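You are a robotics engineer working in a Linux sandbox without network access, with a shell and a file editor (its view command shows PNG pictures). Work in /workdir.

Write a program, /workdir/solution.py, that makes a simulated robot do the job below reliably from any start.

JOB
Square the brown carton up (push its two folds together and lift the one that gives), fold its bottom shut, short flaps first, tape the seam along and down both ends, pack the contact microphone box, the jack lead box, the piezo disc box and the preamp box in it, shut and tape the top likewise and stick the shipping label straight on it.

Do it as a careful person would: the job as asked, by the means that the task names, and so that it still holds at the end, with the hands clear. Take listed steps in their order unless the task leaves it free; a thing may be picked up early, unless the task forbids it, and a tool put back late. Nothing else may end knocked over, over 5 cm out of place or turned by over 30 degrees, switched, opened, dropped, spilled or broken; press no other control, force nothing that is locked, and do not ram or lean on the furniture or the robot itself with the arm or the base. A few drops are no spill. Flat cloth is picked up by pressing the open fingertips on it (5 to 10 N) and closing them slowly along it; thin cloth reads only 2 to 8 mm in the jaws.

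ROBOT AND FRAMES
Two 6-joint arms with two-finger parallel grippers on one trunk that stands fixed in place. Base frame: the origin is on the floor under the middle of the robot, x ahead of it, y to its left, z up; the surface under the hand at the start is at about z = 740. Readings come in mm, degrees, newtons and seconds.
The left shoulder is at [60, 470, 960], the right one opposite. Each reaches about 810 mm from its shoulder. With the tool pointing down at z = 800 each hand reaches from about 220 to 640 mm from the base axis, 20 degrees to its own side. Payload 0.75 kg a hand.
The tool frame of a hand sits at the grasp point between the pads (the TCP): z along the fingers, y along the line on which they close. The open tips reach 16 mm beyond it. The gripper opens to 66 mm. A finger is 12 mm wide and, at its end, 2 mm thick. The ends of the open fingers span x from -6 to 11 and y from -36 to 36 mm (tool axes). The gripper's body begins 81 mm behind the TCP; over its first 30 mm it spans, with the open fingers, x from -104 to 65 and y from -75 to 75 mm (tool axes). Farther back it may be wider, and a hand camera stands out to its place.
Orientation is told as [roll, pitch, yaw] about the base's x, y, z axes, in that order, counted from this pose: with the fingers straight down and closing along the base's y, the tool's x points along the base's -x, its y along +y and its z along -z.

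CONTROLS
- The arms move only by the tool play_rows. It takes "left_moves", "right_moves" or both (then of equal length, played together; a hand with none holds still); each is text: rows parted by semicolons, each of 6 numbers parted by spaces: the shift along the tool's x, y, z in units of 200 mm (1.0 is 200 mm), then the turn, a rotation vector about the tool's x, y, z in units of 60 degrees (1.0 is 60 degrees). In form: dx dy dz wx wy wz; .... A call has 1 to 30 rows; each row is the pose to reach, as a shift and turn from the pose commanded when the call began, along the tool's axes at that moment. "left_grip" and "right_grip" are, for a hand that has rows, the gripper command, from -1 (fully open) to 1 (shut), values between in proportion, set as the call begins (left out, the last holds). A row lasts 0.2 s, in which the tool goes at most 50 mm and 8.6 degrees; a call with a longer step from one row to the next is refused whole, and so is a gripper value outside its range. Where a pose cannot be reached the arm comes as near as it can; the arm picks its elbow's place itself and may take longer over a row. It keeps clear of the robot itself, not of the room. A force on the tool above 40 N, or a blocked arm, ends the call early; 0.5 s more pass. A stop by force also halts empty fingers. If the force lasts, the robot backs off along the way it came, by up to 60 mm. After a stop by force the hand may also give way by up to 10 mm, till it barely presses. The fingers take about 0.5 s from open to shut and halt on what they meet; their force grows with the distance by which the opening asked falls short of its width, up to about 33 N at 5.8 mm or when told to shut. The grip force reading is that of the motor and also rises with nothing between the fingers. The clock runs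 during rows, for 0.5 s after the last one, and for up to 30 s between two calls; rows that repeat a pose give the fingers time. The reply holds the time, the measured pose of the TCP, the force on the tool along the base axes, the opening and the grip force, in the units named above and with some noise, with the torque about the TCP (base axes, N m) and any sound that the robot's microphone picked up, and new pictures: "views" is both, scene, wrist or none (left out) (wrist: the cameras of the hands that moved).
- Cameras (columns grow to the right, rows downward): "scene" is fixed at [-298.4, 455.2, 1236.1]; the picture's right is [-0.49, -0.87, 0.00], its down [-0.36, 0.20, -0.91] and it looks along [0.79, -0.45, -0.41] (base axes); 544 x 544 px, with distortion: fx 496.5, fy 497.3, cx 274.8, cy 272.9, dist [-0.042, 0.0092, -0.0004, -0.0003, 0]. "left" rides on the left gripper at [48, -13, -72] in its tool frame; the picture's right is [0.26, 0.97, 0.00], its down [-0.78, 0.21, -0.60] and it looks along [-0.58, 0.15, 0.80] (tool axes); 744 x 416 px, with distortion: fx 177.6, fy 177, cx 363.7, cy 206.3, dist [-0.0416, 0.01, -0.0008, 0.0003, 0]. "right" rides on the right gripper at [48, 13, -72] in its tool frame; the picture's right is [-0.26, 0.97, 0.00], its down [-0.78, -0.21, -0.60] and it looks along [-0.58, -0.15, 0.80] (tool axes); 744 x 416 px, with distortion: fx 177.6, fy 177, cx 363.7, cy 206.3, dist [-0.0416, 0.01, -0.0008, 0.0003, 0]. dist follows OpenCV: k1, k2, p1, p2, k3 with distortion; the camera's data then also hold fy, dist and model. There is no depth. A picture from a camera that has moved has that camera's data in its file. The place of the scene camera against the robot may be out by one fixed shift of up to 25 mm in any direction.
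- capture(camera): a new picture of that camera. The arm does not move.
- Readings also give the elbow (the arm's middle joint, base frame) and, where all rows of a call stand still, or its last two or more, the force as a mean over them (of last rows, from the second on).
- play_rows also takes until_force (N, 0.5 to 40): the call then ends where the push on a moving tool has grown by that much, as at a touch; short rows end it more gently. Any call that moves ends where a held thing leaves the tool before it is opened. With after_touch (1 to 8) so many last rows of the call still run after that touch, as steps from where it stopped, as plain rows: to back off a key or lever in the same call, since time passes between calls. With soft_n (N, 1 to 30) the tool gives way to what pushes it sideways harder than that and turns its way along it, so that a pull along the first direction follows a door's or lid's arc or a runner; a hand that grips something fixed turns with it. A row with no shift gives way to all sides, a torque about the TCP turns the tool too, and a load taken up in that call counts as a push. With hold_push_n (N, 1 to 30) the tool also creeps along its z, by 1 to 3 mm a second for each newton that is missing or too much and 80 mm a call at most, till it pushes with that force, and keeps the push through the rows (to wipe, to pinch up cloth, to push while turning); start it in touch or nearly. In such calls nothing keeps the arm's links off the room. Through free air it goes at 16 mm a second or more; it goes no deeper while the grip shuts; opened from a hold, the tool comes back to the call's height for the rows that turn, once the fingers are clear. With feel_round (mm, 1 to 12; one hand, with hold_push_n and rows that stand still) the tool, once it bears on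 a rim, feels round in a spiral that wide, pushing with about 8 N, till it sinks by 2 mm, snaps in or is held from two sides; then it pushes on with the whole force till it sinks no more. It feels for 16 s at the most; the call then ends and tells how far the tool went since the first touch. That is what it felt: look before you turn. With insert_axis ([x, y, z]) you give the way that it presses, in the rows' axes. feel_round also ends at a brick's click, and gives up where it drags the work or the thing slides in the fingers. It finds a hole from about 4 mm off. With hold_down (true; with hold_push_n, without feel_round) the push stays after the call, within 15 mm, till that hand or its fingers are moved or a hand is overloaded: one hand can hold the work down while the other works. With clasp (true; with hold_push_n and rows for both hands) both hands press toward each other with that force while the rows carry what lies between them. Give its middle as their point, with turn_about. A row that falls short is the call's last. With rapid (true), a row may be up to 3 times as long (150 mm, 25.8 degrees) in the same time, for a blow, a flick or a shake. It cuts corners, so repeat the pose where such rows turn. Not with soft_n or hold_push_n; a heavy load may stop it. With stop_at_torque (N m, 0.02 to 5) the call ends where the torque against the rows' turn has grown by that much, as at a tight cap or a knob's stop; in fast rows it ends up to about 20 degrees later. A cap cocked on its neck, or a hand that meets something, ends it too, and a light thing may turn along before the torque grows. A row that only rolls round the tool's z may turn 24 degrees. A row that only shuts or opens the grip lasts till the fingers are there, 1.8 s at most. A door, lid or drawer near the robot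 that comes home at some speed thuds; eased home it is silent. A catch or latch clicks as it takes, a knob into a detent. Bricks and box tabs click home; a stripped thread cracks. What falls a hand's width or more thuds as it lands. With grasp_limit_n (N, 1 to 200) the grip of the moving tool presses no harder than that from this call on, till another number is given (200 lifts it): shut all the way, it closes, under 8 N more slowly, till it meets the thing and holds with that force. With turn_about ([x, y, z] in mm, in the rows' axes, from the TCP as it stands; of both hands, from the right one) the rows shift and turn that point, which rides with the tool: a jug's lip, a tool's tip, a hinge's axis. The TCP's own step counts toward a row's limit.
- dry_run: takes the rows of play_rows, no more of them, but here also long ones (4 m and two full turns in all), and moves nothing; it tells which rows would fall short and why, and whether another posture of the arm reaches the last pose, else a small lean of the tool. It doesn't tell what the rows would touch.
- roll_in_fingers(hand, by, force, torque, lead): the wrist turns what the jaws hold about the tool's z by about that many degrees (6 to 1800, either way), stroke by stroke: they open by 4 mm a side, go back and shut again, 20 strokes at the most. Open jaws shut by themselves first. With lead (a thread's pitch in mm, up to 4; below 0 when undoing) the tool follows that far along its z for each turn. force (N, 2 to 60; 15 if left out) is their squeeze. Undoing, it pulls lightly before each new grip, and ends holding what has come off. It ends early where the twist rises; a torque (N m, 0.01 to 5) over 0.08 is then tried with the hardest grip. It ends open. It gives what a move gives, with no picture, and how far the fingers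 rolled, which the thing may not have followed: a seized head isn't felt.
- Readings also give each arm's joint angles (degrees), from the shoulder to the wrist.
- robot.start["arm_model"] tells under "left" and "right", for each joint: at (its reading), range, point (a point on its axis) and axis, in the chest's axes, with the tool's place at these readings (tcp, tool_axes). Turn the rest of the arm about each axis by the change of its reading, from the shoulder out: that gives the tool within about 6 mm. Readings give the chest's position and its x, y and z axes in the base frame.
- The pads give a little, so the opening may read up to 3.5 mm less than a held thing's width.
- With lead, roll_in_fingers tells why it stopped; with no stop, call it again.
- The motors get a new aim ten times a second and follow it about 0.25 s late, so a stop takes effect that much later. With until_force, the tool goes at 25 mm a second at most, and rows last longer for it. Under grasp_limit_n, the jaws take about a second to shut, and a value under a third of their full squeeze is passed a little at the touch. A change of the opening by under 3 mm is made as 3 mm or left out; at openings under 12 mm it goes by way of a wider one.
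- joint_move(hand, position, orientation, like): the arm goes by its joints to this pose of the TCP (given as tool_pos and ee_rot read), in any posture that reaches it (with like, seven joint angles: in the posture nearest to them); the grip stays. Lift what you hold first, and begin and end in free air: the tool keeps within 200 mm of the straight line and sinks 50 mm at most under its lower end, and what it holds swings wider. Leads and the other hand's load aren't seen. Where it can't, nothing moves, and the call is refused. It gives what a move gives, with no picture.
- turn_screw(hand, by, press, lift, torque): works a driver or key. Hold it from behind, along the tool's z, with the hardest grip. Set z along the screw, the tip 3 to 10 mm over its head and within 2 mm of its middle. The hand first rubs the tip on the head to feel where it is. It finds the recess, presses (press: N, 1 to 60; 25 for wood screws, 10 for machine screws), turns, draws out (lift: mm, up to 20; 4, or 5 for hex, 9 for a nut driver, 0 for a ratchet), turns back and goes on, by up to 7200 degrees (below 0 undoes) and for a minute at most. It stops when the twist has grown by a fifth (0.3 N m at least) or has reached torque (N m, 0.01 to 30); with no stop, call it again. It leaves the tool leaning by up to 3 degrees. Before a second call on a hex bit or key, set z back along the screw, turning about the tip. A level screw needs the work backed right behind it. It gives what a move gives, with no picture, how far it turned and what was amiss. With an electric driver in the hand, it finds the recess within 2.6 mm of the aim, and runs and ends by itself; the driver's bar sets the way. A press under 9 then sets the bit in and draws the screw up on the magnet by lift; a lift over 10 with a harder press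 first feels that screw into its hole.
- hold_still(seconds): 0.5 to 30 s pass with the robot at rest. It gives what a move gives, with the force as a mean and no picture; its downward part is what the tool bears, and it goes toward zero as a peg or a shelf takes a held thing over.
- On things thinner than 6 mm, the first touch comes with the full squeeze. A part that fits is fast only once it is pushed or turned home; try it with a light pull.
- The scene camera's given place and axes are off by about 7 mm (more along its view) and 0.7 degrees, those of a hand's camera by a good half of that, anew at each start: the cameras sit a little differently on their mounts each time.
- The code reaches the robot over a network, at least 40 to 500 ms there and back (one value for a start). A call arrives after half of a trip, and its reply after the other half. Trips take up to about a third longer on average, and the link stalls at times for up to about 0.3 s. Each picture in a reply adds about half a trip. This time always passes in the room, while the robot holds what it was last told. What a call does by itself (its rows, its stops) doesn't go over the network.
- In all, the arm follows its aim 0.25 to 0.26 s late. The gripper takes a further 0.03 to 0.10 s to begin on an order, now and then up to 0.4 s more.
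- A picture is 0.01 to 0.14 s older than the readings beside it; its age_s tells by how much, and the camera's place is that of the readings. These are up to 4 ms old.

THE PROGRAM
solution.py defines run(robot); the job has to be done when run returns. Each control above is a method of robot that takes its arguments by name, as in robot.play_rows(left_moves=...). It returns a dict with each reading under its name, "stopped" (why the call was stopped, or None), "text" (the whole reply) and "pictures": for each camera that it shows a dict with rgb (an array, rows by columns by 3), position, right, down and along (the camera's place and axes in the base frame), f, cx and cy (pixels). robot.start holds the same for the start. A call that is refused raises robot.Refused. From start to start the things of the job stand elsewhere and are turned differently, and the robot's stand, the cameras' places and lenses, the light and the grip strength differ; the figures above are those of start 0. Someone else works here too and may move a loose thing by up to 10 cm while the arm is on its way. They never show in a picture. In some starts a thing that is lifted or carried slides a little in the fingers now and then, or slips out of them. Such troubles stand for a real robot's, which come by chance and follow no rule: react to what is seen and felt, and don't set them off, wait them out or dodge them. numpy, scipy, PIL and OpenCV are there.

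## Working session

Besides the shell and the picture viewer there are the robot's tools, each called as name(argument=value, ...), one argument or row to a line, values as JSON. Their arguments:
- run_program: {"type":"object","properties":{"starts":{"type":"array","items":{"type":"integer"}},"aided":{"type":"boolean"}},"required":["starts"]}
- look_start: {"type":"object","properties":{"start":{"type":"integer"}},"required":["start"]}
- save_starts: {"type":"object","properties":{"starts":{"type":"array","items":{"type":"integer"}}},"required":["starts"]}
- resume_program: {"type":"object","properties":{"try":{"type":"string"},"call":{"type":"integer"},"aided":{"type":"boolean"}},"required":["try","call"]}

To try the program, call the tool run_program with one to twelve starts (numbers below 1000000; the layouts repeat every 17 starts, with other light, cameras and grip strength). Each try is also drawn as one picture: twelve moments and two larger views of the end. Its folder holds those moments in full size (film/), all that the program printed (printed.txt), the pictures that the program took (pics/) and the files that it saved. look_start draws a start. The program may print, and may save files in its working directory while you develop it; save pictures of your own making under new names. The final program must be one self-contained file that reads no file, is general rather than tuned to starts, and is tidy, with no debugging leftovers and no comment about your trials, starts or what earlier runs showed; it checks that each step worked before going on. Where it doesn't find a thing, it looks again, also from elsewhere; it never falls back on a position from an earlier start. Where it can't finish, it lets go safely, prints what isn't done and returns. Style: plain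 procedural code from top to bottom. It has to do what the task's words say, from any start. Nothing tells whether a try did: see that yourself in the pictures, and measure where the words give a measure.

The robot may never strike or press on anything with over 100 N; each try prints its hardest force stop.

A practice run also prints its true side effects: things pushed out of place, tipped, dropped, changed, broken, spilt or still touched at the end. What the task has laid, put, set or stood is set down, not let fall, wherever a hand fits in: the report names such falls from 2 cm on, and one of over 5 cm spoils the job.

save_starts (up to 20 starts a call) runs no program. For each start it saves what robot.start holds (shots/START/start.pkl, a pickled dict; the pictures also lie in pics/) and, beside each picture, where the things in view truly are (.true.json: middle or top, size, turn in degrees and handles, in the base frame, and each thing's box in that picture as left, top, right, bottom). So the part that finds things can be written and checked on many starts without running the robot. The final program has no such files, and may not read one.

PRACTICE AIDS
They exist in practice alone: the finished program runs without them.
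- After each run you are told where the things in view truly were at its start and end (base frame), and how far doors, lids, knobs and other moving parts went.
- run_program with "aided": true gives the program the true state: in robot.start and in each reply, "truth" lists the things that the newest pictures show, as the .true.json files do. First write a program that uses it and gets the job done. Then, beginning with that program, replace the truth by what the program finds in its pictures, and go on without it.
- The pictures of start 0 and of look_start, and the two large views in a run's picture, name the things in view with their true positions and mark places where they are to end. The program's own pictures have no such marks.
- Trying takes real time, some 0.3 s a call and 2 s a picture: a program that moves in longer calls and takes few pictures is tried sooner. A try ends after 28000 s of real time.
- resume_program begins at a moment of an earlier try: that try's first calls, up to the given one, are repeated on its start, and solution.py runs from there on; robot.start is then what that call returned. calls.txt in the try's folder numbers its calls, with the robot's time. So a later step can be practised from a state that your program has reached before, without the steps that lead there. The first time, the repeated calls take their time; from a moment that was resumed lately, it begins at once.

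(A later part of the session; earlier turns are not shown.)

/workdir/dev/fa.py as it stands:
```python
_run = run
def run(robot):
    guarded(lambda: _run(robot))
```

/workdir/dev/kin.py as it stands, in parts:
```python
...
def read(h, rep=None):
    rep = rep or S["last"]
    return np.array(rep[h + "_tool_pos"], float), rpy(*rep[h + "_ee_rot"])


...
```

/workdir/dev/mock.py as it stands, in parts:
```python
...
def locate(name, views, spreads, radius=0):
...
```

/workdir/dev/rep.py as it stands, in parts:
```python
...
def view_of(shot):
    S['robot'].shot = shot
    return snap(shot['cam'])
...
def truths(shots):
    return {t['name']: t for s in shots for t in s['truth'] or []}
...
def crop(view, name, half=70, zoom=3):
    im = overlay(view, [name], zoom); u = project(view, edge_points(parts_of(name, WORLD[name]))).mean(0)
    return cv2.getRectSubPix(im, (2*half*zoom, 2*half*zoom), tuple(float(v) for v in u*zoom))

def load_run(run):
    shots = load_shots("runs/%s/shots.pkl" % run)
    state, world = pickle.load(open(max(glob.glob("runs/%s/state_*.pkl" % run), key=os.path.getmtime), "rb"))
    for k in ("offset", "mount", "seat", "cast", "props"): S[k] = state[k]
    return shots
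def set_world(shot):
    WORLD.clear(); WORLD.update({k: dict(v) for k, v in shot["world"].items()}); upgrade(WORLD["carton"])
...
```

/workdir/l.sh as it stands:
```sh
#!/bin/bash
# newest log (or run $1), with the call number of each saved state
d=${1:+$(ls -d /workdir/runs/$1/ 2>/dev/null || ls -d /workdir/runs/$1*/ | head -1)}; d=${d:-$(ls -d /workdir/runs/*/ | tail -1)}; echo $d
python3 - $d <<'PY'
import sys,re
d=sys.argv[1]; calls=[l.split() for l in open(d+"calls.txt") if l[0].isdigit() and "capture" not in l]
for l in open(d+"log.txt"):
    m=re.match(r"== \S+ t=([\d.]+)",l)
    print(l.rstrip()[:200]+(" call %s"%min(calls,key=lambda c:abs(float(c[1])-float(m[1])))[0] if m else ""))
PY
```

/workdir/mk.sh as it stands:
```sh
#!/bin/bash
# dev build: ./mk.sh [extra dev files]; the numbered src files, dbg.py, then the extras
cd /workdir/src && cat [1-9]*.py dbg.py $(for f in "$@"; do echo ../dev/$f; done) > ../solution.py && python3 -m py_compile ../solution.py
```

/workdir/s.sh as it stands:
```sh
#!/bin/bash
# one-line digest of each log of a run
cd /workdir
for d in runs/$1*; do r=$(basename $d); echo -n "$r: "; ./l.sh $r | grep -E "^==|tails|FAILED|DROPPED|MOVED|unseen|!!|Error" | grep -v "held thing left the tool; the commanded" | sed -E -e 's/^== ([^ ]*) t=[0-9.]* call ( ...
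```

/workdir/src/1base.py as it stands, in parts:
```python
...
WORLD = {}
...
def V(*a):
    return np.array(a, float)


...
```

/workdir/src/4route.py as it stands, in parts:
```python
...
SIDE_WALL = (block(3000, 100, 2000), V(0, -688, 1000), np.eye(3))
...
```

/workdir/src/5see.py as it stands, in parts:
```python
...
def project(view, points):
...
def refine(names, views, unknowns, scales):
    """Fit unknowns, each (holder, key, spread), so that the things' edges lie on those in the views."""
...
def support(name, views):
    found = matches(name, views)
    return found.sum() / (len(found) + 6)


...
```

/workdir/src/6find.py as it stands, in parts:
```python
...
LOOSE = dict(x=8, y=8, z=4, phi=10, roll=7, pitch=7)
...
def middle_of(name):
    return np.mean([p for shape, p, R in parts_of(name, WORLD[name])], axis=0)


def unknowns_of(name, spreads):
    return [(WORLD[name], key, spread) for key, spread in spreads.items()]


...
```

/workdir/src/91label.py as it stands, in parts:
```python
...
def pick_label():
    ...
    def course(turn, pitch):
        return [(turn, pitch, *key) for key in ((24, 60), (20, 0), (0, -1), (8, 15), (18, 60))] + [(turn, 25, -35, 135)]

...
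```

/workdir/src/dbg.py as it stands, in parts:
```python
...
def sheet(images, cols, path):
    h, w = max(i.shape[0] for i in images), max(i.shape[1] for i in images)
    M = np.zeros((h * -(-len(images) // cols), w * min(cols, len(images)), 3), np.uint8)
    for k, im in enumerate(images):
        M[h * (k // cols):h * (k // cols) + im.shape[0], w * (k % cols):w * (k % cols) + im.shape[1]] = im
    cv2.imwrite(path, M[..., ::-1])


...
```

```bash
cd /workdir && cat > /tmp/ed.py <<'E'
exec(open("dev/ed.py").read())
sub("91label", '''((24, 60), (20, 0), (0, -1), (8, 15), (18, 60))] + [(turn, 25, -35, 135)]''', '''((20, 45), (20, 0), (0, -1), (8, 15), (15, 48))] + [(turn, 25, -35, 130)]''')
E
python3 /tmp/ed.py && ./mk.sh && python3 dev/mock.py 0 1 2 3 4 5 6 7 8 9 10 11 12 13 14 15 16 2>&1 | grep -v "^The carton\|^mock.*ok" | tr '\n' ';' | cut -c1-1500; grep -h -E "####|^turn|room r|FAILED|SLID|ASTRAY" /tmp/mock/log.txt | tr '\n' ' ' | sed 's/####/\n/g' | cut -c1-28 | tr '\n' ';'; ./mk.sh fa.py
```

```text
; 0 turn -30 31   room r 15 b; 1 turn -10 25   room r 26 b; 2 turn -10 25   room r 37 s; 3 turn -10 25   room r 18 s; 4 turn -20 25   room r 10 b; 5 turn -10 25   room r 11 b; 6 turn -30 31   room r 15 b; 7 turn -10 25   room r 15 b; 8 turn -20 25   room r 14 s; 9 turn -40 37   room r 12 b; 10 turn -30 25   room r 14 ; 11 turn -30 25   room r 12 ; 12 turn -10 25   room r 12 ; 13 turn -40 31   room r 14 ; 14 turn -10 25   room r 11 ; 15 turn -10 25   room r 18 ; 16 turn -30 25   room r 11 ;
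```

run_program(
  starts=[9,14,15,17,27,29,33,24,28],
  aided=true,
)

```text
start 9: the program ran to its end; ended at 1398 s after 689 calls; force stops 0; side effects: none; picture: runs/092_start9/film.png
truly, at the start (base frame, mm): brown carton middle [425.0, 85.0, 742.0], turned -90.0 degrees; contact microphone box middle [522.0, 292.0, 767.0], turned 2.0 degrees; brown carton inside top [382.0, 85.0, 818.0], turned -90.0 degrees; jack lead box middle [392.0, 330.0, 765.0], turned 94.0 degrees; piezo disc box middle [564.0, 463.0, 759.0], turned -120.0 degrees; preamp box middle [292.0, 337.0, 766.0], turned 13.0 degrees; shipping label middle [414.0, -435.0, 815.0], turned -72.0 degrees; brown carton back bottom flap middle [338.0, -65.0, 751.0], turned to 0.0 degrees (shut 90.0, open 0.0); brown carton back wall middle [425.0, -65.0, 751.0], turned to 178.0 degrees (shut 90.0, open 0.0); order board middle [433.0, 352.0, 744.0], turned -97.0 degrees; brown carton front bottom flap middle [338.0, 85.0, 742.0], turned to 0.0 degrees (shut 90.0, open 0.0); brown carton left bottom flap middle [342.0, 115.0, 748.0], turned to 0.0 degrees (shut 90.0, open 0.0); brown carton left wall middle [425.0, 115.0, 748.0], turned to 2.0 degrees (shut 90.0, open 0.0); brown carton back top flap middle [511.0, -65.0, 751.0], turned to 0.0 degrees (shut 90.0, open 0.0); brown carton left top flap middle [507.0, 115.0, 748.0], turned to 0.0 degrees (shut 90.0, open 0.0); brown carton front top flap middle [511.0, 85.0, 742.0], turned to 0.0 degrees (shut 90.0, open 0.0)
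truly, at the end (base frame, mm): brown carton middle [429.0, 21.0, 790.0], turned -40.0 degrees; shipping label middle [353.0, -59.0, 840.0], turned 50.0 degrees; label feeder middle [438.0, -427.0, 777.0], turned -72.0 degrees; order board middle [433.0, 352.0, 744.0], turned -97.0 degrees; red tape gun middle [453.0, -278.0, 769.0], turned 1.0 degrees; brown carton back top flap middle [353.0, -66.0, 838.0], turned to 90.7 degrees (shut 90.0, open 0.0); brown carton back wall middle [328.0, -95.0, 790.0], turned to 89.5 degrees (shut 90.0, open 0.0); brown carton right top flap middle [431.0, -82.0, 830.0], turned to 95.7 degrees (shut 90.0, open 0.0); brown carton right wall middle [460.0, -107.0, 790.0], turned to 90.5 degrees (shut 90.0, open 0.0); brown carton left top flap middle [326.0, 7.0, 829.0], turned to 97.8 degrees (shut 90.0, open 0.0); brown carton front top flap middle [404.0, -8.0, 838.0], turned to 90.6 degrees (shut 90.0, open 0.0); brown carton left wall middle [297.0, 32.0, 790.0], turned to 90.5 degrees (shut 90.0, open 0.0)
truly, parts that move: brown carton back bottom flap turns from 90 (shut) to 0 (open) degrees: 0 at the start, -18.5 to 90.6 on the way, 90.2 at the end; brown carton back wall turns from 90 (shut) to 0 (open) degrees: 178 at the start, 45 to 178 on the way, 89.5 at the end; brown carton front bottom flap turns from 90 (shut) to 0 (open) degrees: 0 at the start, -1.5 to 90.5 on the way, 90.2 at the end; brown carton left bottom flap turns from 90 (shut) to 0 (open) degrees: 0 at the start, 0 to 149.5 on the way, 89.9 at the end; brown carton left wall turns from 90 (shut) to 0 (open) degrees: 2 at the start, 2 to 135 on the way, 90.5 at the end; brown carton back top flap turns from 90 (shut) to 0 (open) degrees: 0 at the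 start, -53.3 to 90.8 on the way, 90.7 at the end; brown carton left top flap turns from 90 (shut) to 0 (open) degrees: 0 at the start, -2.1 to 161.1 on the way, 97.8 at the end; brown carton front top flap turns from 90 (shut) to 0 (open) degrees: 0 at the start, -52.3 to 90.8 on the way, 90.6 at the end
The carton is packed, taped and labelled.

start 14: the program ran to its end; ended at 1401 s after 810 calls; force stops 0; side effects: none; picture: runs/092_start14/film.png
truly, at the start (base frame, mm): brown carton middle [425.0, 85.0, 742.0], turned -90.0 degrees; contact microphone box middle [599.0, 438.0, 765.0], turned 136.0 degrees; brown carton inside top [382.0, 85.0, 818.0], turned -90.0 degrees; jack lead box middle [570.0, 285.0, 765.0], turned -16.0 degrees; piezo disc box middle [475.0, 304.0, 763.0], turned 5.0 degrees; preamp box middle [481.0, 421.0, 766.0], turned 64.0 degrees; shipping label middle [453.0, -422.0, 815.0], turned -91.0 degrees; brown carton back bottom flap middle [338.0, -65.0, 751.0], turned to 0.0 degrees (shut 90.0, open 0.0); order board middle [444.0, 350.0, 744.0], turned -85.0 degrees; brown carton front bottom flap middle [338.0, 85.0, 742.0], turned to 0.0 degrees (shut 90.0, open 0.0); brown carton left bottom flap middle [342.0, 115.0, 748.0], turned to 0.0 degrees (shut 90.0, open 0.0); brown carton back wall middle [425.0, -65.0, 751.0], turned to 178.0 degrees (shut 90.0, open 0.0); brown carton left wall middle [425.0, 115.0, 748.0], turned to 2.0 degrees (shut 90.0, open 0.0); brown carton back top flap middle [511.0, -65.0, 751.0], turned to 0.0 degrees (shut 90.0, open 0.0); brown carton front top flap middle [511.0, 85.0, 742.0], turned to 0.0 degrees (shut 90.0, open 0.0); brown carton left top flap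 middle [507.0, 115.0, 748.0], turned to 0.0 degrees (shut 90.0, open 0.0)
truly, at the end (base frame, mm): brown carton middle [429.0, 24.0, 790.0], turned -40.0 degrees; shipping label middle [358.0, -63.0, 840.0], turned 51.0 degrees; red tape gun middle [450.0, -266.0, 769.0], turned 9.0 degrees; order board middle [444.0, 350.0, 744.0], turned -85.0 degrees; label feeder middle [479.0, -422.0, 777.0], turned -91.0 degrees; brown carton back top flap middle [353.0, -63.0, 838.0], turned to 90.5 degrees (shut 90.0, open 0.0); brown carton right top flap middle [432.0, -77.0, 831.0], turned to 94.8 degrees (shut 90.0, open 0.0); brown carton back wall middle [329.0, -92.0, 790.0], turned to 89.1 degrees (shut 90.0, open 0.0); brown carton right wall middle [461.0, -102.0, 790.0], turned to 90.9 degrees (shut 90.0, open 0.0); brown carton front top flap middle [405.0, -5.0, 838.0], turned to 90.5 degrees (shut 90.0, open 0.0); brown carton left top flap middle [326.0, 10.0, 832.0], turned to 93.1 degrees (shut 90.0, open 0.0); brown carton left wall middle [297.0, 35.0, 790.0], turned to 90.9 degrees (shut 90.0, open 0.0)
truly, parts that move: brown carton back bottom flap turns from 90 (shut) to 0 (open) degrees: 0 at the start, -14.4 to 90.6 on the way, 90.2 at the end; brown carton front bottom flap turns from 90 (shut) to 0 (open) degrees: 0 at the start, -1.5 to 90.6 on the way, 90.1 at the end; brown carton left bottom flap turns from 90 (shut) to 0 (open) degrees: 0 at the start, -0.4 to 148.4 on the way, 89.9 at the end; brown carton back wall turns from 90 (shut) to 0 (open) degrees: 178 at the start, 45 to 178 on the way, 89.1 at the end; brown carton left wall turns from 90 (shut) to 0 (open) degrees: 2 at the start, 2 to 135 on the way, 90.9 at the end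; brown carton back top flap turns from 90 (shut) to 0 (open) degrees: 0 at the start, -53.6 to 90.7 on the way, 90.5 at the end; brown carton front top flap turns from 90 (shut) to 0 (open) degrees: 0 at the start, -54.6 to 90.6 on the way, 90.5 at the end; brown carton left top flap turns from 90 (shut) to 0 (open) degrees: 0 at the start, -1.4 to 152.1 on the way, 93.1 at the end
The carton is packed, taped and labelled.

start 15: the program ran to its end; ended at 1190 s after 656 calls; force stops 0; side effects: none; picture: runs/092_start15/film.png
truly, at the start (base frame, mm): brown carton middle [425.0, 85.0, 742.0], turned -90.0 degrees; contact microphone box middle [559.0, 308.0, 767.0], turned -7.0 degrees; brown carton inside top [382.0, 85.0, 818.0], turned -90.0 degrees; jack lead box middle [363.0, 453.0, 762.0], turned -107.0 degrees; piezo disc box middle [308.0, 236.0, 762.0], turned -81.0 degrees; preamp box middle [477.0, 384.0, 766.0], turned -85.0 degrees; shipping label middle [448.0, -426.0, 815.0], turned -98.0 degrees; brown carton back bottom flap middle [338.0, -65.0, 751.0], turned to 0.0 degrees (shut 90.0, open 0.0); brown carton right bottom flap middle [342.0, -95.0, 744.0], turned to -0.0 degrees (shut 90.0, open 0.0); brown carton front bottom flap middle [338.0, 85.0, 742.0], turned to 0.0 degrees (shut 90.0, open 0.0); brown carton left bottom flap middle [342.0, 115.0, 748.0], turned to 0.0 degrees (shut 90.0, open 0.0); brown carton back wall middle [425.0, -65.0, 751.0], turned to 178.0 degrees (shut 90.0, open 0.0); order board middle [456.0, 337.0, 744.0], turned -85.0 degrees; brown carton left wall middle [425.0, 115.0, 748.0], turned to 2.0 degrees (shut 90.0, open 0.0); brown carton back top flap middle [511.0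, -65.0, 751.0], turned to 0.0 degrees (shut 90.0, open 0.0); brown carton front top flap middle [511.0, 85.0, 742.0], turned to 0.0 degrees (shut 90.0, open 0.0)
truly, at the end (base frame, mm): brown carton middle [429.0, 16.0, 790.0], turned -40.0 degrees; shipping label middle [357.0, -69.0, 840.0], turned 51.0 degrees; order board middle [456.0, 337.0, 744.0], turned -85.0 degrees; label feeder middle [473.0, -429.0, 777.0], turned -98.0 degrees; red tape gun middle [449.0, -255.0, 769.0], turned 2.0 degrees; brown carton back top flap middle [353.0, -72.0, 838.0], turned to 90.4 degrees (shut 90.0, open 0.0); brown carton back wall middle [329.0, -101.0, 790.0], turned to 89.2 degrees (shut 90.0, open 0.0); brown carton right top flap middle [432.0, -86.0, 833.0], turned to 91.0 degrees (shut 90.0, open 0.0); brown carton right wall middle [461.0, -111.0, 790.0], turned to 90.8 degrees (shut 90.0, open 0.0); brown carton front top flap middle [404.0, -14.0, 838.0], turned to 90.4 degrees (shut 90.0, open 0.0); brown carton back bottom flap middle [353.0, -72.0, 742.0], turned to 90.0 degrees (shut 90.0, open 0.0); brown carton left top flap middle [325.0, 1.0, 833.0], turned to 91.4 degrees (shut 90.0, open 0.0); brown carton left wall middle [296.0, 25.0, 790.0], turned to 90.8 degrees (shut 90.0, open 0.0); brown carton front bottom flap middle [404.0, -14.0, 742.0], turned to 90.0 degrees (shut 90.0, open 0.0)
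truly, parts that move: brown carton back bottom flap turns from 90 (shut) to 0 (open) degrees: 0 at the start, -21.6 to 90.4 on the way, 90 at the end; brown carton right bottom flap turns from 90 (shut) to 0 (open) degrees: -0 at the start, -0.4 to 149.7 on the way, 89.7 at the end; brown carton front bottom flap turns from 90 (shut) to 0 (open) degrees: 0 at the start, -1.5 to 90.4 on the way, 90 at the end; brown carton left bottom flap turns from 90 (shut) to 0 (open) degrees: 0 at the start, 0 to 151.3 on the way, 89.8 at the end; brown carton back wall turns from 90 (shut) to 0 (open) degrees: 178 at the start, 45 to 178 on the way, 89.2 at the end; brown carton left wall turns from 90 (shut) to 0 (open) degrees: 2 at the start, 2 to 135 on the way, 90.8 at the end; brown carton back top flap turns from 90 (shut) to 0 (open) degrees: 0 at the start, -54 to 90.5 on the way, 90.4 at the end; brown carton front top flap turns from 90 (shut) to 0 (open) degrees: 0 at the start, -55.1 to 90.5 on the way, 90.4 at the end
The carton is packed, taped and labelled.

start 17: the program ran to its end; ended at 1746 s after 1033 calls; force stops 0; side effects: none; picture: runs/092_start17/film.png
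truly, at the start (base frame, mm): brown carton middle [425.0, 85.0, 742.0], turned -90.0 degrees; contact microphone box middle [418.0, 416.0, 767.0], turned 76.0 degrees; brown carton inside top [382.0, 85.0, 818.0], turned -90.0 degrees; jack lead box middle [453.0, 251.0, 764.0], turned -176.0 degrees; piezo disc box middle [603.0, 314.0, 762.0], turned 47.0 degrees; preamp box middle [312.0, 270.0, 766.0], turned 41.0 degrees; shipping label middle [427.0, -441.0, 815.0], turned -84.0 degrees; brown carton back bottom flap middle [338.0, -65.0, 751.0], turned to 0.0 degrees (shut 90.0, open 0.0); brown carton back wall middle [425.0, -65.0, 751.0], turned to 178.0 degrees (shut 90.0, open 0.0); brown carton right bottom flap middle [342.0, -95.0, 744.0], turned to -0.0 degrees (shut 90.0, open 0.0); brown carton front bottom flap middle [338.0, 85.0, 742.0], turned to 0.0 degrees (shut 90.0, open 0.0); brown carton left bottom flap middle [342.0, 115.0, 748.0], turned to 0.0 degrees (shut 90.0, open 0.0); brown carton left wall middle [425.0, 115.0, 748.0], turned to 2.0 degrees (shut 90.0, open 0.0); brown carton back top flap middle [511.0, -65.0, 751.0], turned to 0.0 degrees (shut 90.0, open 0.0); order board middle [442.0, 357.0, 744.0], turned -83.0 degrees; brown carton front top flap middle [511.0, 85.0, 742.0], turned to 0.0 degrees (shut 90.0, open 0.0)
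truly, at the end (base frame, mm): brown carton middle [428.0, 21.0, 790.0], turned -40.0 degrees; shipping label middle [356.0, -63.0, 840.0], turned 51.0 degrees; red tape gun middle [438.0, -265.0, 769.0], turned 8.0 degrees; label feeder middle [453.0, -438.0, 777.0], turned -84.0 degrees; order board middle [442.0, 357.0, 744.0], turned -83.0 degrees; brown carton back top flap middle [352.0, -66.0, 838.0], turned to 90.5 degrees (shut 90.0, open 0.0); brown carton right top flap middle [431.0, -81.0, 829.0], turned to 97.5 degrees (shut 90.0, open 0.0); brown carton back wall middle [328.0, -96.0, 790.0], turned to 89.1 degrees (shut 90.0, open 0.0); brown carton right wall middle [460.0, -106.0, 790.0], turned to 90.9 degrees (shut 90.0, open 0.0); brown carton front top flap middle [404.0, -9.0, 838.0], turned to 90.6 degrees (shut 90.0, open 0.0); brown carton left top flap middle [325.0, 6.0, 832.0], turned to 93.8 degrees (shut 90.0, open 0.0); brown carton left wall middle [296.0, 31.0, 790.0], turned to 90.9 degrees (shut 90.0, open 0.0)
truly, parts that move: brown carton back bottom flap turns from 90 (shut) to 0 (open) degrees: 0 at the start, -14.7 to 90.4 on the way, 90.1 at the end; brown carton back wall turns from 90 (shut) to 0 (open) degrees: 178 at the start, 45 to 178 on the way, 89.1 at the end; brown carton right bottom flap turns from 90 (shut) to 0 (open) degrees: -0 at the start, -0.2 to 159.3 on the way, 89.7 at the end; brown carton front bottom flap turns from 90 (shut) to 0 (open) degrees: 0 at the start, -1.5 to 90.5 on the way, 90.1 at the end; brown carton left bottom flap turns from 90 (shut) to 0 (open) degrees: 0 at the start, -0.2 to 167.4 on the way, 89.8 at the end; brown carton left wall turns from 90 (shut) to 0 (open) degrees: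 2 at the start, 2 to 135 on the way, 90.9 at the end; brown carton back top flap turns from 90 (shut) to 0 (open) degrees: 0 at the start, -52.8 to 90.9 on the way, 90.5 at the end; brown carton front top flap turns from 90 (shut) to 0 (open) degrees: 0 at the start, -53.4 to 90.7 on the way, 90.6 at the end
the tape gun is held up
The carton is packed, taped and labelled.

start 27: the program ran to its end; ended at 1303 s after 681 calls; force stops 0; side effects: none; picture: runs/092_start27/film.png
truly, at the start (base frame, mm): brown carton middle [425.0, -15.0, 742.0], turned -90.0 degrees; contact microphone box middle [393.0, 276.0, 767.0], turned -123.0 degrees; brown carton inside top [382.0, -15.0, 818.0], turned -90.0 degrees; jack lead box middle [429.0, 400.0, 762.0], turned -75.0 degrees; piezo disc box middle [526.0, 189.0, 763.0], turned 155.0 degrees; preamp box middle [357.0, 180.0, 765.0], turned 8.0 degrees; shipping label middle [453.0, -523.0, 815.0], turned -86.0 degrees; order board middle [432.0, 271.0, 744.0], turned -106.0 degrees; brown carton left bottom flap middle [342.0, 15.0, 748.0], turned to 0.0 degrees (shut 90.0, open 0.0); brown carton left wall middle [424.0, 15.0, 748.0], turned to 2.0 degrees (shut 90.0, open 0.0); brown carton front bottom flap middle [338.0, -15.0, 742.0], turned to 0.0 degrees (shut 90.0, open 0.0); brown carton back bottom flap middle [338.0, -165.0, 751.0], turned to 0.0 degrees (shut 90.0, open 0.0); brown carton left top flap middle [507.0, 15.0, 748.0], turned to 0.0 degrees (shut 90.0, open 0.0); brown carton back wall middle [425.0, -165.0, 751.0], turned to 178.0 degrees (shut 90.0, open 0.0); brown carton front top flap middle [511.0, -15.0, 742.0], turned to 0.0 degrees (shut 90.0,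 open 0.0); brown carton back top flap middle [511.0, -165.0, 751.0], turned to 0.0 degrees (shut 90.0, open 0.0)
truly, at the end (base frame, mm): brown carton middle [427.0, 20.0, 790.0], turned -40.0 degrees; shipping label middle [359.0, -67.0, 840.0], turned 51.0 degrees; red tape gun middle [448.0, -367.0, 769.0], turned 9.0 degrees; order board middle [432.0, 271.0, 744.0], turned -106.0 degrees; brown carton back top flap middle [352.0, -68.0, 838.0], turned to 90.4 degrees (shut 90.0, open 0.0); brown carton right top flap middle [430.0, -82.0, 833.0], turned to 91.1 degrees (shut 90.0, open 0.0); brown carton back wall middle [327.0, -97.0, 790.0], turned to 89.3 degrees (shut 90.0, open 0.0); label feeder middle [479.0, -521.0, 777.0], turned -86.0 degrees; brown carton right wall middle [459.0, -107.0, 790.0], turned to 90.7 degrees (shut 90.0, open 0.0); brown carton front top flap middle [403.0, -10.0, 838.0], turned to 90.4 degrees (shut 90.0, open 0.0); brown carton left top flap middle [324.0, 5.0, 833.0], turned to 91.9 degrees (shut 90.0, open 0.0); brown carton left wall middle [295.0, 30.0, 790.0], turned to 90.7 degrees (shut 90.0, open 0.0)
truly, parts that move: brown carton left bottom flap turns from 90 (shut) to 0 (open) degrees: 0 at the start, -0.6 to 153 on the way, 89.8 at the end; brown carton left wall turns from 90 (shut) to 0 (open) degrees: 2 at the start, 2 to 135 on the way, 90.7 at the end; brown carton front bottom flap turns from 90 (shut) to 0 (open) degrees: 0 at the start, -1.5 to 90.5 on the way, 90.2 at the end; brown carton back bottom flap turns from 90 (shut) to 0 (open) degrees: 0 at the start, -17 to 90.5 on the way, 90.2 at the end; brown carton left top flap turns from 90 (shut) to 0 (open) degrees: 0 at the start,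 -2.1 to 154.5 on the way, 91.9 at the end; brown carton back wall turns from 90 (shut) to 0 (open) degrees: 178 at the start, 45 to 178 on the way, 89.3 at the end; brown carton front top flap turns from 90 (shut) to 0 (open) degrees: 0 at the start, -53.9 to 90.4 on the way, 90.4 at the end; brown carton back top flap turns from 90 (shut) to 0 (open) degrees: 0 at the start, -54.1 to 90.5 on the way, 90.4 at the end
The carton is packed, taped and labelled.

start 29: the program ran to its end; ended at 827 s after 403 calls; force stops 0; side effects: none; picture: runs/092_start29/film.png
truly, at the start (base frame, mm): brown carton middle [425.0, 35.0, 742.0], turned -90.0 degrees; contact microphone box middle [587.0, 382.0, 766.0], turned 121.0 degrees; brown carton inside top [382.0, 35.0, 818.0], turned -90.0 degrees; jack lead box middle [401.0, 325.0, 765.0], turned 145.0 degrees; piezo disc box middle [305.0, 425.0, 761.0], turned -165.0 degrees; preamp box middle [281.0, 212.0, 763.0], turned 18.0 degrees; shipping label middle [451.0, -479.0, 815.0], turned -102.0 degrees; order board middle [433.0, 324.0, 744.0], turned -86.0 degrees; brown carton back bottom flap middle [338.0, -115.0, 751.0], turned to 0.0 degrees (shut 90.0, open 0.0); brown carton left wall middle [425.0, 65.0, 748.0], turned to 2.0 degrees (shut 90.0, open 0.0); brown carton left bottom flap middle [342.0, 65.0, 748.0], turned to 0.0 degrees (shut 90.0, open 0.0); brown carton front bottom flap middle [338.0, 35.0, 742.0], turned to 0.0 degrees (shut 90.0, open 0.0); brown carton back wall middle [425.0, -115.0, 751.0], turned to 178.0 degrees (shut 90.0, open 0.0); brown carton left top flap middle [507.0, 65.0, 748.0], turned to 0.0 degrees (shut 90.0, open 0.0); brown carton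 front top flap middle [511.0, 35.0, 742.0], turned to 0.0 degrees (shut 90.0, open 0.0); brown carton back top flap middle [511.0, -115.0, 751.0], turned to 0.0 degrees (shut 90.0, open 0.0)
truly, at the end (base frame, mm): brown carton middle [424.0, 23.0, 790.0], turned -39.0 degrees; contact microphone box middle [401.0, -3.0, 765.0], turned 48.0 degrees; jack lead box middle [350.0, -62.0, 763.0], turned 51.0 degrees; piezo disc box middle [305.0, 425.0, 761.0], turned -165.0 degrees; preamp box middle [281.0, 212.0, 763.0], turned 18.0 degrees; shipping label middle [451.0, -479.0, 815.0], turned -102.0 degrees; brown carton back top flap middle [305.0, -116.0, 861.0], turned to -52.2 degrees (shut 90.0, open 0.0); red tape gun middle [437.0, -314.0, 769.0], turned 3.0 degrees; order board middle [433.0, 324.0, 744.0], turned -86.0 degrees; brown carton right top flap middle [456.0, -102.0, 872.0], turned to 1.0 degrees (shut 90.0, open 0.0); label feeder middle [476.0, -485.0, 777.0], turned -102.0 degrees; brown carton back wall middle [324.0, -93.0, 790.0], turned to 88.1 degrees (shut 90.0, open 0.0); brown carton left top flap middle [290.0, 33.0, 872.0], turned to -1.2 degrees (shut 90.0, open 0.0); brown carton right wall middle [457.0, -102.0, 790.0], turned to 91.9 degrees (shut 90.0, open 0.0); brown carton front top flap middle [444.0, 47.0, 860.0], turned to -54.2 degrees (shut 90.0, open 0.0); brown carton right bottom flap middle [428.0, -77.0, 746.0], turned to 90.0 degrees (shut 90.0, open 0.0)
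truly, parts that move: brown carton back bottom flap turns from 90 (shut) to 0 (open) degrees: 0 at the start, -17.7 to 90.5 on the way, 90.3 at the end; brown carton left wall turns from 90 (shut) to 0 (open) degrees: 2 at the start, 2 to 135 on the way, 91.9 at the end; brown carton left bottom flap turns from 90 (shut) to 0 (open) degrees: 0 at the start, -1 to 156.6 on the way, 90 at the end; brown carton front bottom flap turns from 90 (shut) to 0 (open) degrees: 0 at the start, -1.5 to 90.5 on the way, 90.2 at the end; brown carton back wall turns from 90 (shut) to 0 (open) degrees: 178 at the start, 45 to 178 on the way, 88.1 at the end; brown carton left top flap turns from 90 (shut) to 0 (open) degrees: 0 at the start, -2.1 to 0 on the way, -1.2 at the end; brown carton front top flap turns from 90 (shut) to 0 (open) degrees: 0 at the start, -54.4 to 7 on the way, -54.2 at the end; brown carton back top flap turns from 90 (shut) to 0 (open) degrees: 0 at the start, -52.4 to 8.3 on the way, -52.2 at the end
Stopped, because the piezo disc box is not to be seen. Not done: packing the boxes; folding the top's short flaps; shutting and taping the top; sticking the label on.

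start 33: the program ran to its end; ended at 1551 s after 953 calls; force stops 0; side effects: none; picture: runs/092_start33/film.png
truly, at the start (base frame, mm): brown carton middle [474.0, 35.0, 742.0], turned -90.0 degrees; contact microphone box middle [512.0, 381.0, 767.0], turned -77.0 degrees; brown carton inside top [432.0, 35.0, 818.0], turned -90.0 degrees; jack lead box middle [381.0, 328.0, 765.0], turned -28.0 degrees; piezo disc box middle [637.0, 232.0, 761.0], turned 45.0 degrees; preamp box middle [499.0, 203.0, 764.0], turned 88.0 degrees; shipping label middle [454.0, -485.0, 815.0], turned -79.0 degrees; brown carton back bottom flap middle [388.0, -115.0, 751.0], turned to 0.0 degrees (shut 90.0, open 0.0); brown carton back wall middle [475.0, -115.0, 751.0], turned to 178.0 degrees (shut 90.0, open 0.0); brown carton front bottom flap middle [388.0, 35.0, 742.0], turned to 0.0 degrees (shut 90.0, open 0.0); brown carton left bottom flap middle [392.0, 65.0, 748.0], turned to 0.0 degrees (shut 90.0, open 0.0); brown carton left wall middle [474.0, 65.0, 748.0], turned to 2.0 degrees (shut 90.0, open 0.0); brown carton back top flap middle [561.0, -115.0, 751.0], turned to 0.0 degrees (shut 90.0, open 0.0); red tape gun middle [477.0, -323.0, 769.0], turned 6.0 degrees; brown carton front top flap middle [561.0, 35.0, 742.0], turned to 0.0 degrees (shut 90.0, open 0.0); brown carton left top flap middle [557.0, 65.0, 748.0], turned to 0.0 degrees (shut 90.0, open 0.0)
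truly, at the end (base frame, mm): brown carton middle [420.0, 26.0, 790.0], turned -41.0 degrees; shipping label middle [344.0, -58.0, 840.0], turned 50.0 degrees; red tape gun middle [476.0, -322.0, 769.0], turned 5.0 degrees; label feeder middle [480.0, -480.0, 777.0], turned -79.0 degrees; order board middle [502.0, 316.0, 744.0], turned -78.0 degrees; brown carton back top flap middle [348.0, -64.0, 838.0], turned to 90.4 degrees (shut 90.0, open 0.0); brown carton right top flap middle [422.0, -80.0, 832.0], turned to 92.8 degrees (shut 90.0, open 0.0); brown carton back wall middle [323.0, -93.0, 790.0], turned to 92.1 degrees (shut 90.0, open 0.0); brown carton right wall middle [452.0, -104.0, 790.0], turned to 87.9 degrees (shut 90.0, open 0.0); brown carton left top flap middle [321.0, 13.0, 831.0], turned to 94.6 degrees (shut 90.0, open 0.0); brown carton left wall middle [291.0, 37.0, 790.0], turned to 87.9 degrees (shut 90.0, open 0.0); brown carton front top flap middle [395.0, -3.0, 838.0], turned to 90.4 degrees (shut 90.0, open 0.0)
truly, parts that move: brown carton back bottom flap turns from 90 (shut) to 0 (open) degrees: 0 at the start, -12.2 to 90.4 on the way, 90.1 at the end; brown carton back wall turns from 90 (shut) to 0 (open) degrees: 178 at the start, 45 to 178 on the way, 92.1 at the end; brown carton front bottom flap turns from 90 (shut) to 0 (open) degrees: 0 at the start, -1 to 90.5 on the way, 90.1 at the end; brown carton left bottom flap turns from 90 (shut) to 0 (open) degrees: 0 at the start, -0.4 to 154.2 on the way, 89.8 at the end; brown carton left wall turns from 90 (shut) to 0 (open) degrees: 2 at the start, 2 to 135 on the way, 87.9 at the end; brown carton back top flap turns from 90 (shut) to 0 (open) degrees: 0 at the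 start, -52.5 to 90.5 on the way, 90.4 at the end; brown carton front top flap turns from 90 (shut) to 0 (open) degrees: 0 at the start, -54.4 to 90.5 on the way, 90.4 at the end; brown carton left top flap turns from 90 (shut) to 0 (open) degrees: 0 at the start, -1.4 to 157.6 on the way, 94.6 at the end
The carton is packed, taped and labelled.

start 24: the program ran to its end; ended at 1321 s after 707 calls; force stops 0; side effects: none; picture: runs/092_start24/film.png
truly, at the start (base frame, mm): brown carton middle [475.0, 35.0, 742.0], turned -90.0 degrees; contact microphone box middle [598.0, 330.0, 767.0], turned -19.0 degrees; brown carton inside top [432.0, 35.0, 818.0], turned -90.0 degrees; jack lead box middle [465.0, 425.0, 763.0], turned -5.0 degrees; piezo disc box middle [575.0, 223.0, 761.0], turned 104.0 degrees; preamp box middle [399.0, 298.0, 766.0], turned 124.0 degrees; shipping label middle [481.0, -467.0, 815.0], turned -92.0 degrees; order board middle [491.0, 316.0, 744.0], turned -77.0 degrees; brown carton left bottom flap middle [392.0, 65.0, 748.0], turned to 0.0 degrees (shut 90.0, open 0.0); brown carton back bottom flap middle [388.0, -115.0, 751.0], turned to 0.0 degrees (shut 90.0, open 0.0); brown carton right bottom flap middle [392.0, -145.0, 744.0], turned to -0.0 degrees (shut 90.0, open 0.0); brown carton left wall middle [475.0, 65.0, 748.0], turned to 2.0 degrees (shut 90.0, open 0.0); brown carton front bottom flap middle [388.0, 35.0, 742.0], turned to 0.0 degrees (shut 90.0, open 0.0); brown carton back wall middle [475.0, -115.0, 751.0], turned to 178.0 degrees (shut 90.0, open 0.0); brown carton left top flap middle [557.0, 65.0, 748.0], turned to 0.0 degrees (shut 90.0, open 0.0); brown carton front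 top flap middle [561.0, 35.0, 742.0], turned to 0.0 degrees (shut 90.0, open 0.0)
truly, at the end (base frame, mm): brown carton middle [427.0, 21.0, 790.0], turned -40.0 degrees; shipping label middle [356.0, -63.0, 840.0], turned 50.0 degrees; red tape gun middle [492.0, -309.0, 769.0], turned 6.0 degrees; order board middle [491.0, 316.0, 744.0], turned -77.0 degrees; brown carton back top flap middle [353.0, -67.0, 838.0], turned to 90.8 degrees (shut 90.0, open 0.0); label feeder middle [507.0, -468.0, 777.0], turned -92.0 degrees; brown carton back wall middle [328.0, -96.0, 790.0], turned to 90.1 degrees (shut 90.0, open 0.0); brown carton right top flap middle [430.0, -82.0, 829.0], turned to 97.9 degrees (shut 90.0, open 0.0); brown carton right wall middle [459.0, -107.0, 790.0], turned to 89.9 degrees (shut 90.0, open 0.0); brown carton left top flap middle [325.0, 7.0, 829.0], turned to 97.2 degrees (shut 90.0, open 0.0); brown carton front top flap middle [403.0, -8.0, 838.0], turned to 90.8 degrees (shut 90.0, open 0.0); brown carton left wall middle [296.0, 32.0, 790.0], turned to 89.9 degrees (shut 90.0, open 0.0)
truly, parts that move: brown carton left bottom flap turns from 90 (shut) to 0 (open) degrees: 0 at the start, 0 to 155.6 on the way, 89.7 at the end; brown carton back bottom flap turns from 90 (shut) to 0 (open) degrees: 0 at the start, -13.1 to 90.4 on the way, 90 at the end; brown carton right bottom flap turns from 90 (shut) to 0 (open) degrees: -0 at the start, -0.3 to 144.2 on the way, 89.7 at the end; brown carton left wall turns from 90 (shut) to 0 (open) degrees: 2 at the start, 2 to 135 on the way, 89.9 at the end; brown carton front bottom flap turns from 90 (shut) to 0 (open) degrees: 0 at the start, -0.6 to 90.4 on the way, 90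 at the end; brown carton back wall turns from 90 (shut) to 0 (open) degrees: 178 at the start, 45 to 178 on the way, 90.1 at the end; brown carton left top flap turns from 90 (shut) to 0 (open) degrees: 0 at the start, -2 to 161.1 on the way, 97.2 at the end; brown carton front top flap turns from 90 (shut) to 0 (open) degrees: 0 at the start, -54.6 to 90.9 on the way, 90.8 at the end
The carton is packed, taped and labelled.

start 28: the program ran to its end; ended at 1476 s after 714 calls; force stops 0; side effects: none; picture: runs/092_start28/film.png
truly, at the start (base frame, mm): brown carton middle [425.0, -15.0, 742.0], turned -90.0 degrees; contact microphone box middle [569.0, 289.0, 767.0], turned 34.0 degrees; brown carton inside top [382.0, -15.0, 818.0], turned -90.0 degrees; jack lead box middle [399.0, 316.0, 765.0], turned -99.0 degrees; piezo disc box middle [532.0, 163.0, 763.0], turned 10.0 degrees; preamp box middle [399.0, 230.0, 766.0], turned -67.0 degrees; shipping label middle [428.0, -527.0, 815.0], turned -97.0 degrees; brown carton back bottom flap middle [338.0, -165.0, 751.0], turned to 0.0 degrees (shut 90.0, open 0.0); brown carton back wall middle [425.0, -165.0, 751.0], turned to 178.0 degrees (shut 90.0, open 0.0); brown carton front bottom flap middle [338.0, -15.0, 742.0], turned to 0.0 degrees (shut 90.0, open 0.0); brown carton left bottom flap middle [342.0, 15.0, 748.0], turned to 0.0 degrees (shut 90.0, open 0.0); brown carton left wall middle [425.0, 15.0, 748.0], turned to 2.0 degrees (shut 90.0, open 0.0); brown carton back top flap middle [511.0, -165.0, 751.0], turned to 0.0 degrees (shut 90.0, open 0.0); brown carton front top flap middle [511.0, -15.0, 742.0], turned to 0.0 degrees (shut 90.0, open 0.0);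 brown carton left top flap middle [507.0, 15.0, 748.0], turned to 0.0 degrees (shut 90.0, open 0.0); red tape gun middle [436.0, -365.0, 769.0], turned 10.0 degrees
truly, at the end (base frame, mm): brown carton middle [426.0, 19.0, 790.0], turned -39.0 degrees; shipping label middle [359.0, -71.0, 840.0], turned 52.0 degrees; red tape gun middle [435.0, -368.0, 769.0], turned 7.0 degrees; order board middle [452.0, 248.0, 744.0], turned -81.0 degrees; brown carton back top flap middle [353.0, -71.0, 838.0], turned to 90.5 degrees (shut 90.0, open 0.0); brown carton back wall middle [329.0, -101.0, 790.0], turned to 90.3 degrees (shut 90.0, open 0.0); brown carton right top flap middle [431.0, -85.0, 833.0], turned to 92.3 degrees (shut 90.0, open 0.0); label feeder middle [453.0, -530.0, 777.0], turned -97.0 degrees; brown carton right wall middle [460.0, -109.0, 790.0], turned to 89.7 degrees (shut 90.0, open 0.0); brown carton left top flap middle [325.0, 2.0, 833.0], turned to 92.3 degrees (shut 90.0, open 0.0); brown carton front top flap middle [402.0, -11.0, 838.0], turned to 90.4 degrees (shut 90.0, open 0.0); brown carton left wall middle [295.0, 26.0, 790.0], turned to 89.7 degrees (shut 90.0, open 0.0)
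truly, parts that move: brown carton back bottom flap turns from 90 (shut) to 0 (open) degrees: 0 at the start, -23.7 to 90.6 on the way, 90.1 at the end; brown carton back wall turns from 90 (shut) to 0 (open) degrees: 178 at the start, 45 to 178 on the way, 90.3 at the end; brown carton front bottom flap turns from 90 (shut) to 0 (open) degrees: 0 at the start, -1.4 to 90.6 on the way, 90.1 at the end; brown carton left bottom flap turns from 90 (shut) to 0 (open) degrees: 0 at the start, -0.1 to 154.8 on the way, 89.9 at the end; brown carton left wall turns from 90 (shut) to 0 (open) degrees: 2 at the start, 2 to 135 on the way, 89.7 at the end; brown carton back top flap turns from 90 (shut) to 0 (open) degrees: 0 at the start, -52.8 to 90.6 on the way, 90.5 at the end; brown carton front top flap turns from 90 (shut) to 0 (open) degrees: 0 at the start, -53.3 to 90.6 on the way, 90.4 at the end; brown carton left top flap turns from 90 (shut) to 0 (open) degrees: 0 at the start, -1.5 to 152.8 on the way, 92.3 at the end
The carton is packed, taped and labelled.
```

```bash
cd /workdir
./s.sh 092 900
```

```text
092_start14: s0:1 s1:47 spread:63 s2:83 s3:99 s4:116 shut:151 gun:164 taped:259 shut+:281 gun+:292 taped+:372 tails [0.25 0.03] s5:390 flipped:409 s6:429 con:456 jac:487 pie:517 pre:542 s7:546 s8:579 shut++:606 gun++:621 taped++:698 tails [0.22 0.1 ] s9:716 !! 1291.2 right hand out of reach, approached as far as the arm can: row 17 (row 17: the arm can't take that p label:744 

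092_start15: s0:1 s1:47 spread:62 s2:85 s3:101 s4:120 shut:150 gun:161 taped:241 tails [0.24 0.07] s5:258 flipped:274 s6:291 con:322 jac:350 pie:376 pre:404 s7:408 s8:423 shut+:456 gun+:470 taped+:550 tails [0.22 0.1 ] s9:565 label:592 

092_start17: s0:1 s1:45 spread:63 spread+:78 s2:97 s3:113 s4:153 shut:193 gun:209 FAILED the tape gun is held up taped:238 shut+:259 gun+:268 taped+:352 shut++:372 gun++:381 taped++:465 tails [0.24 0.08] s5:482 flipped:498 s6:516 con:545 jac:569 pie:596 pre:623 s7:627 s8:673 shut+++:705 gun+++:720 taped+++:809 shut++++:830 gun++++:842 taped++++:926 tails [0.22 0.11] s9:943 label:969 

092_start24: s0:1 s1:46 spread:63 s2:82 s3:97 s4:120 shut:153 gun:167 taped:263 tails [0.25 0.08] s5:279 flipped:298 s6:317 con:346 jac:376 pie:404 pre:432 s7:436 s8:471 shut+:503 gun+:517 taped+:601 tails [0.23 0.12] s9:617 label:645 

092_start27: s0:1 s1:44 spread:62 s2:82 s3:99 s4:116 shut:152 gun:166 taped:246 tails [0.25 0.18] s5:262 flipped:281 s6:302 con:337 jac:371 pie:401 pre:427 s7:431 s8:447 shut+:474 gun+:490 taped+:568 tails [0.22 0.19] s9:586 !! 1173.7 right hand out of reach, approached as far as the arm can: row 20 (row 20: the arm can't take that p label:616 

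092_start28: s0:1 s1:45 spread:63 s2:82 s3:98 s4:135 shut:169 gun:184 taped:268 tails [0.25 0.21] s5:286 flipped:302 s6:320 con:355 jac:384 pie:412 pre:444 s7:448 s8:478 shut+:510 gun+:525 taped+:607 tails [0.21 0.19] s9:622 label:647 

092_start29: s0:1 s1:47 spread:65 s2:84 s3:102 s4:142 shut:176 gun:191 taped:273 tails [0.24 0.18] s5:290 flipped:309 s6:330 con:357 jac:388 FAILED in packing the boxes: the piezo disc box is not to be seen 

092_start33: s0:1 s1:47 spread:59 s2:81 s3:96 s4:116 shut:146 gun:161 taped:255 shut+:275 gun+:287 taped+:373 tails [0.25 0.14] s5:388 flipped:404 s6:424 con:452 jac:477 pie:505 pre:533 s7:537 s8:571 shut++:604 gun++:617 taped++:699 shut+++:746 gun+++:761 taped+++:840 tails [0.22 0.15] s9:858 label:889 

092_start9: s0:1 s1:45 spread:60 s2:80 s3:96 s4:114 shut:150 gun:163 taped:243 tails [0.24 0.16] s5:261 flipped:280 s6:301 con:337 jac:364 pie:389 pre:422 s7:426 s8:461 shut+:494 gun+:509 taped+:589 tails [0.2  0.17] s9:604 label:626 
```

```bash
cd /workdir && ./l.sh 092_start29 | grep -E "piezo|== s6|== jac|FAILED" | cut -c1-150; ls runs/092_start29/see_*pie*; grep -c -E "ASTRAY|SLID" runs/092_*/log.txt
```

```text
  see#26 piezo  0.57* [310,422,763] phi -74 tilt 7 || err [5, -3, 2] yaw 1 tilt 12
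== s6 t=689.5 call 330
== jac t=799.2 call 388
  see#115 piezo  0.42* [309,422,764] phi -73 tilt 8 || err [4, -3, 3] yaw 2 tilt 12
  see#117 piezo  0.53* [308,422,764] phi -74 tilt 11 || err [3, -3, 3] yaw 1 tilt 12
  see#119 piezo  0.51* [308,422,764] phi -74 tilt 9 || err [3, -3, 3] yaw 1 tilt 12
FAILED in packing the boxes: the piezo disc box is not to be seen
runs/092_start29/see_026_pie.jpg
runs/092_start29/see_115_pie.jpg
runs/092_start29/see_117_pie.jpg
runs/092_start29/see_119_pie.jpg
runs/092_start14/log.txt:0
runs/092_start15/log.txt:1
runs/092_start17/log.txt:1
runs/092_start24/log.txt:1
runs/092_start27/log.txt:0
runs/092_start28/log.txt:2
runs/092_start29/log.txt:0
runs/092_start33/log.txt:1
runs/092_start9/log.txt:1
```

```bash
cd /workdir && cat > /tmp/t.py <<'E'
exec(open("/workdir/dev/rep.py").read())
shots = load_run("092_start29"); name = "piezo disc box"; ims = []; raw = []
for i in (113, 114, 115, 117):
    set_world(shots[i]); v = view_of(shots[i])
    if i == 113: locate(name, [v], LOOSE, 0); keep = dict(WORLD[name]); print(truths(shots[113:118])[name])
    WORLD[name].update(x=308, y=422, z=764, phi=-74); refine([name], [v], unknowns_of(name, LOOSE), (2, 1, 1))
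    ims.append(crop(v, name, 40, 4)); u = project(v, middle_of(name)[None])[0]
    raw.append(cv2.resize(cv2.getRectSubPix(np.clip(v["rgb"], 0, 255).astype(np.uint8), (80, 80), tuple(map(float, u))), None, fx=4, fy=4))
    print(i, v["camera"], support(name, [v]), cv2.cvtColor(cv2.getRectSubPix(v["rgb"], (1, 1), tuple(map(float, project(v, (middle_of(name) + V(0, 22, 14))[None])[0]))), cv2.COLOR_RGB2HSV), v["rgb"][int(u[1]), int(u[0])])
sheet(raw + ims, 4, "v/m.png")
E
python3 /tmp/t.py; grep -h -B1 -E "ASTRAY|SLID" runs/092_*/log.txt | cut -c1-140
```

```text
{'name': 'piezo disc box', 'centre': [305.0, 425.0, 761.0], 'size': [48.0, 62.0, 28.0], 'yaw': -165.0, 'tilt': 12, 'foot_top_z': [740.0, 782.0]}
113 left 0.3 [[[ 27.5   0.2 279.4]]] [280.7 248.1 239.5]
114 scene 0.475 [[[ 25.    0.1 224.9]]] [226.7 208.3 201.2]
115 left 0.625 [[[ 41.4   0.4 278.9]]] [280.7 248.1 227.3]
117 left 0.225 [[[ 12.5   0.1 280.6]]] [280.7 248.1 239.5]
  see#148 carton 0.86 [379,-40,791] phi 141 th 90 90/92/90/92 || [378,-46,790] yaw -40 tilt 90 phi 141 th 91 b 90/?/90/90 t 90/93/90/92
  ASTRAY [('right', array([ -4.,  -1., -15.]), 2)]
--
  see#73 carton 0.92 [376,-29,866] phi 144 th 91 90/92/90/92 || [380,-28,864] yaw -36 tilt 90 phi 144 th 91 b 90/92/90/93 t 7/-1/?/?
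  ASTRAY [('right', array([  1.,  -3., -14.]), 2)]
--
  see#61 carton 0.90 [382,-31,866] phi 146 th 91 90/92/90/92 || [381,-32,864] yaw -34 tilt 90 phi 146 th 91 b 90/91/90/90 t ?/-1/?/?
  ASTRAY [('right', array([ -2.,  -1., -13.]), 2)]
--
  see#67 carton 0.93 [381,-42,867] phi 143 th 90 90/92/90/92 || [376,-42,864] yaw -38 tilt 90 phi 142 th 91 b 90/93/90/94 t ?/-1/?/?
  ASTRAY [('right', array([ -1.,   1., -13.]), 2)]
--
  see#162 carton 0.94 [382,-41,791] phi 141 th 90 90/92/90/92 || [378,-42,790] yaw -39 tilt 90 phi 141 th 90 b ?/?/?/90 t 91/94/90/94
  ASTRAY [('right', array([ -5.,  -2., -14.]), 2)]
--
  see#61 carton 0.88 [383,-42,866] phi 144 th 87 90/92/90/92 || [382,-43,864] yaw -36 tilt 90 phi 144 th 89 b 90/93/90/92 t ?/-1/?/?
  ASTRAY [('right', array([ -5.,  -2., -13.]), 2)]
--
  see#154 carton 0.85 [380,-37,791] phi 140 th 90 90/92/90/92 || [379,-40,790] yaw -40 tilt 90 phi 139 th 91 b ?/?/?/90 t 91/100/91/97
  ASTRAY [('right', array([ -4.,  -2., -13.]), 2)]
```

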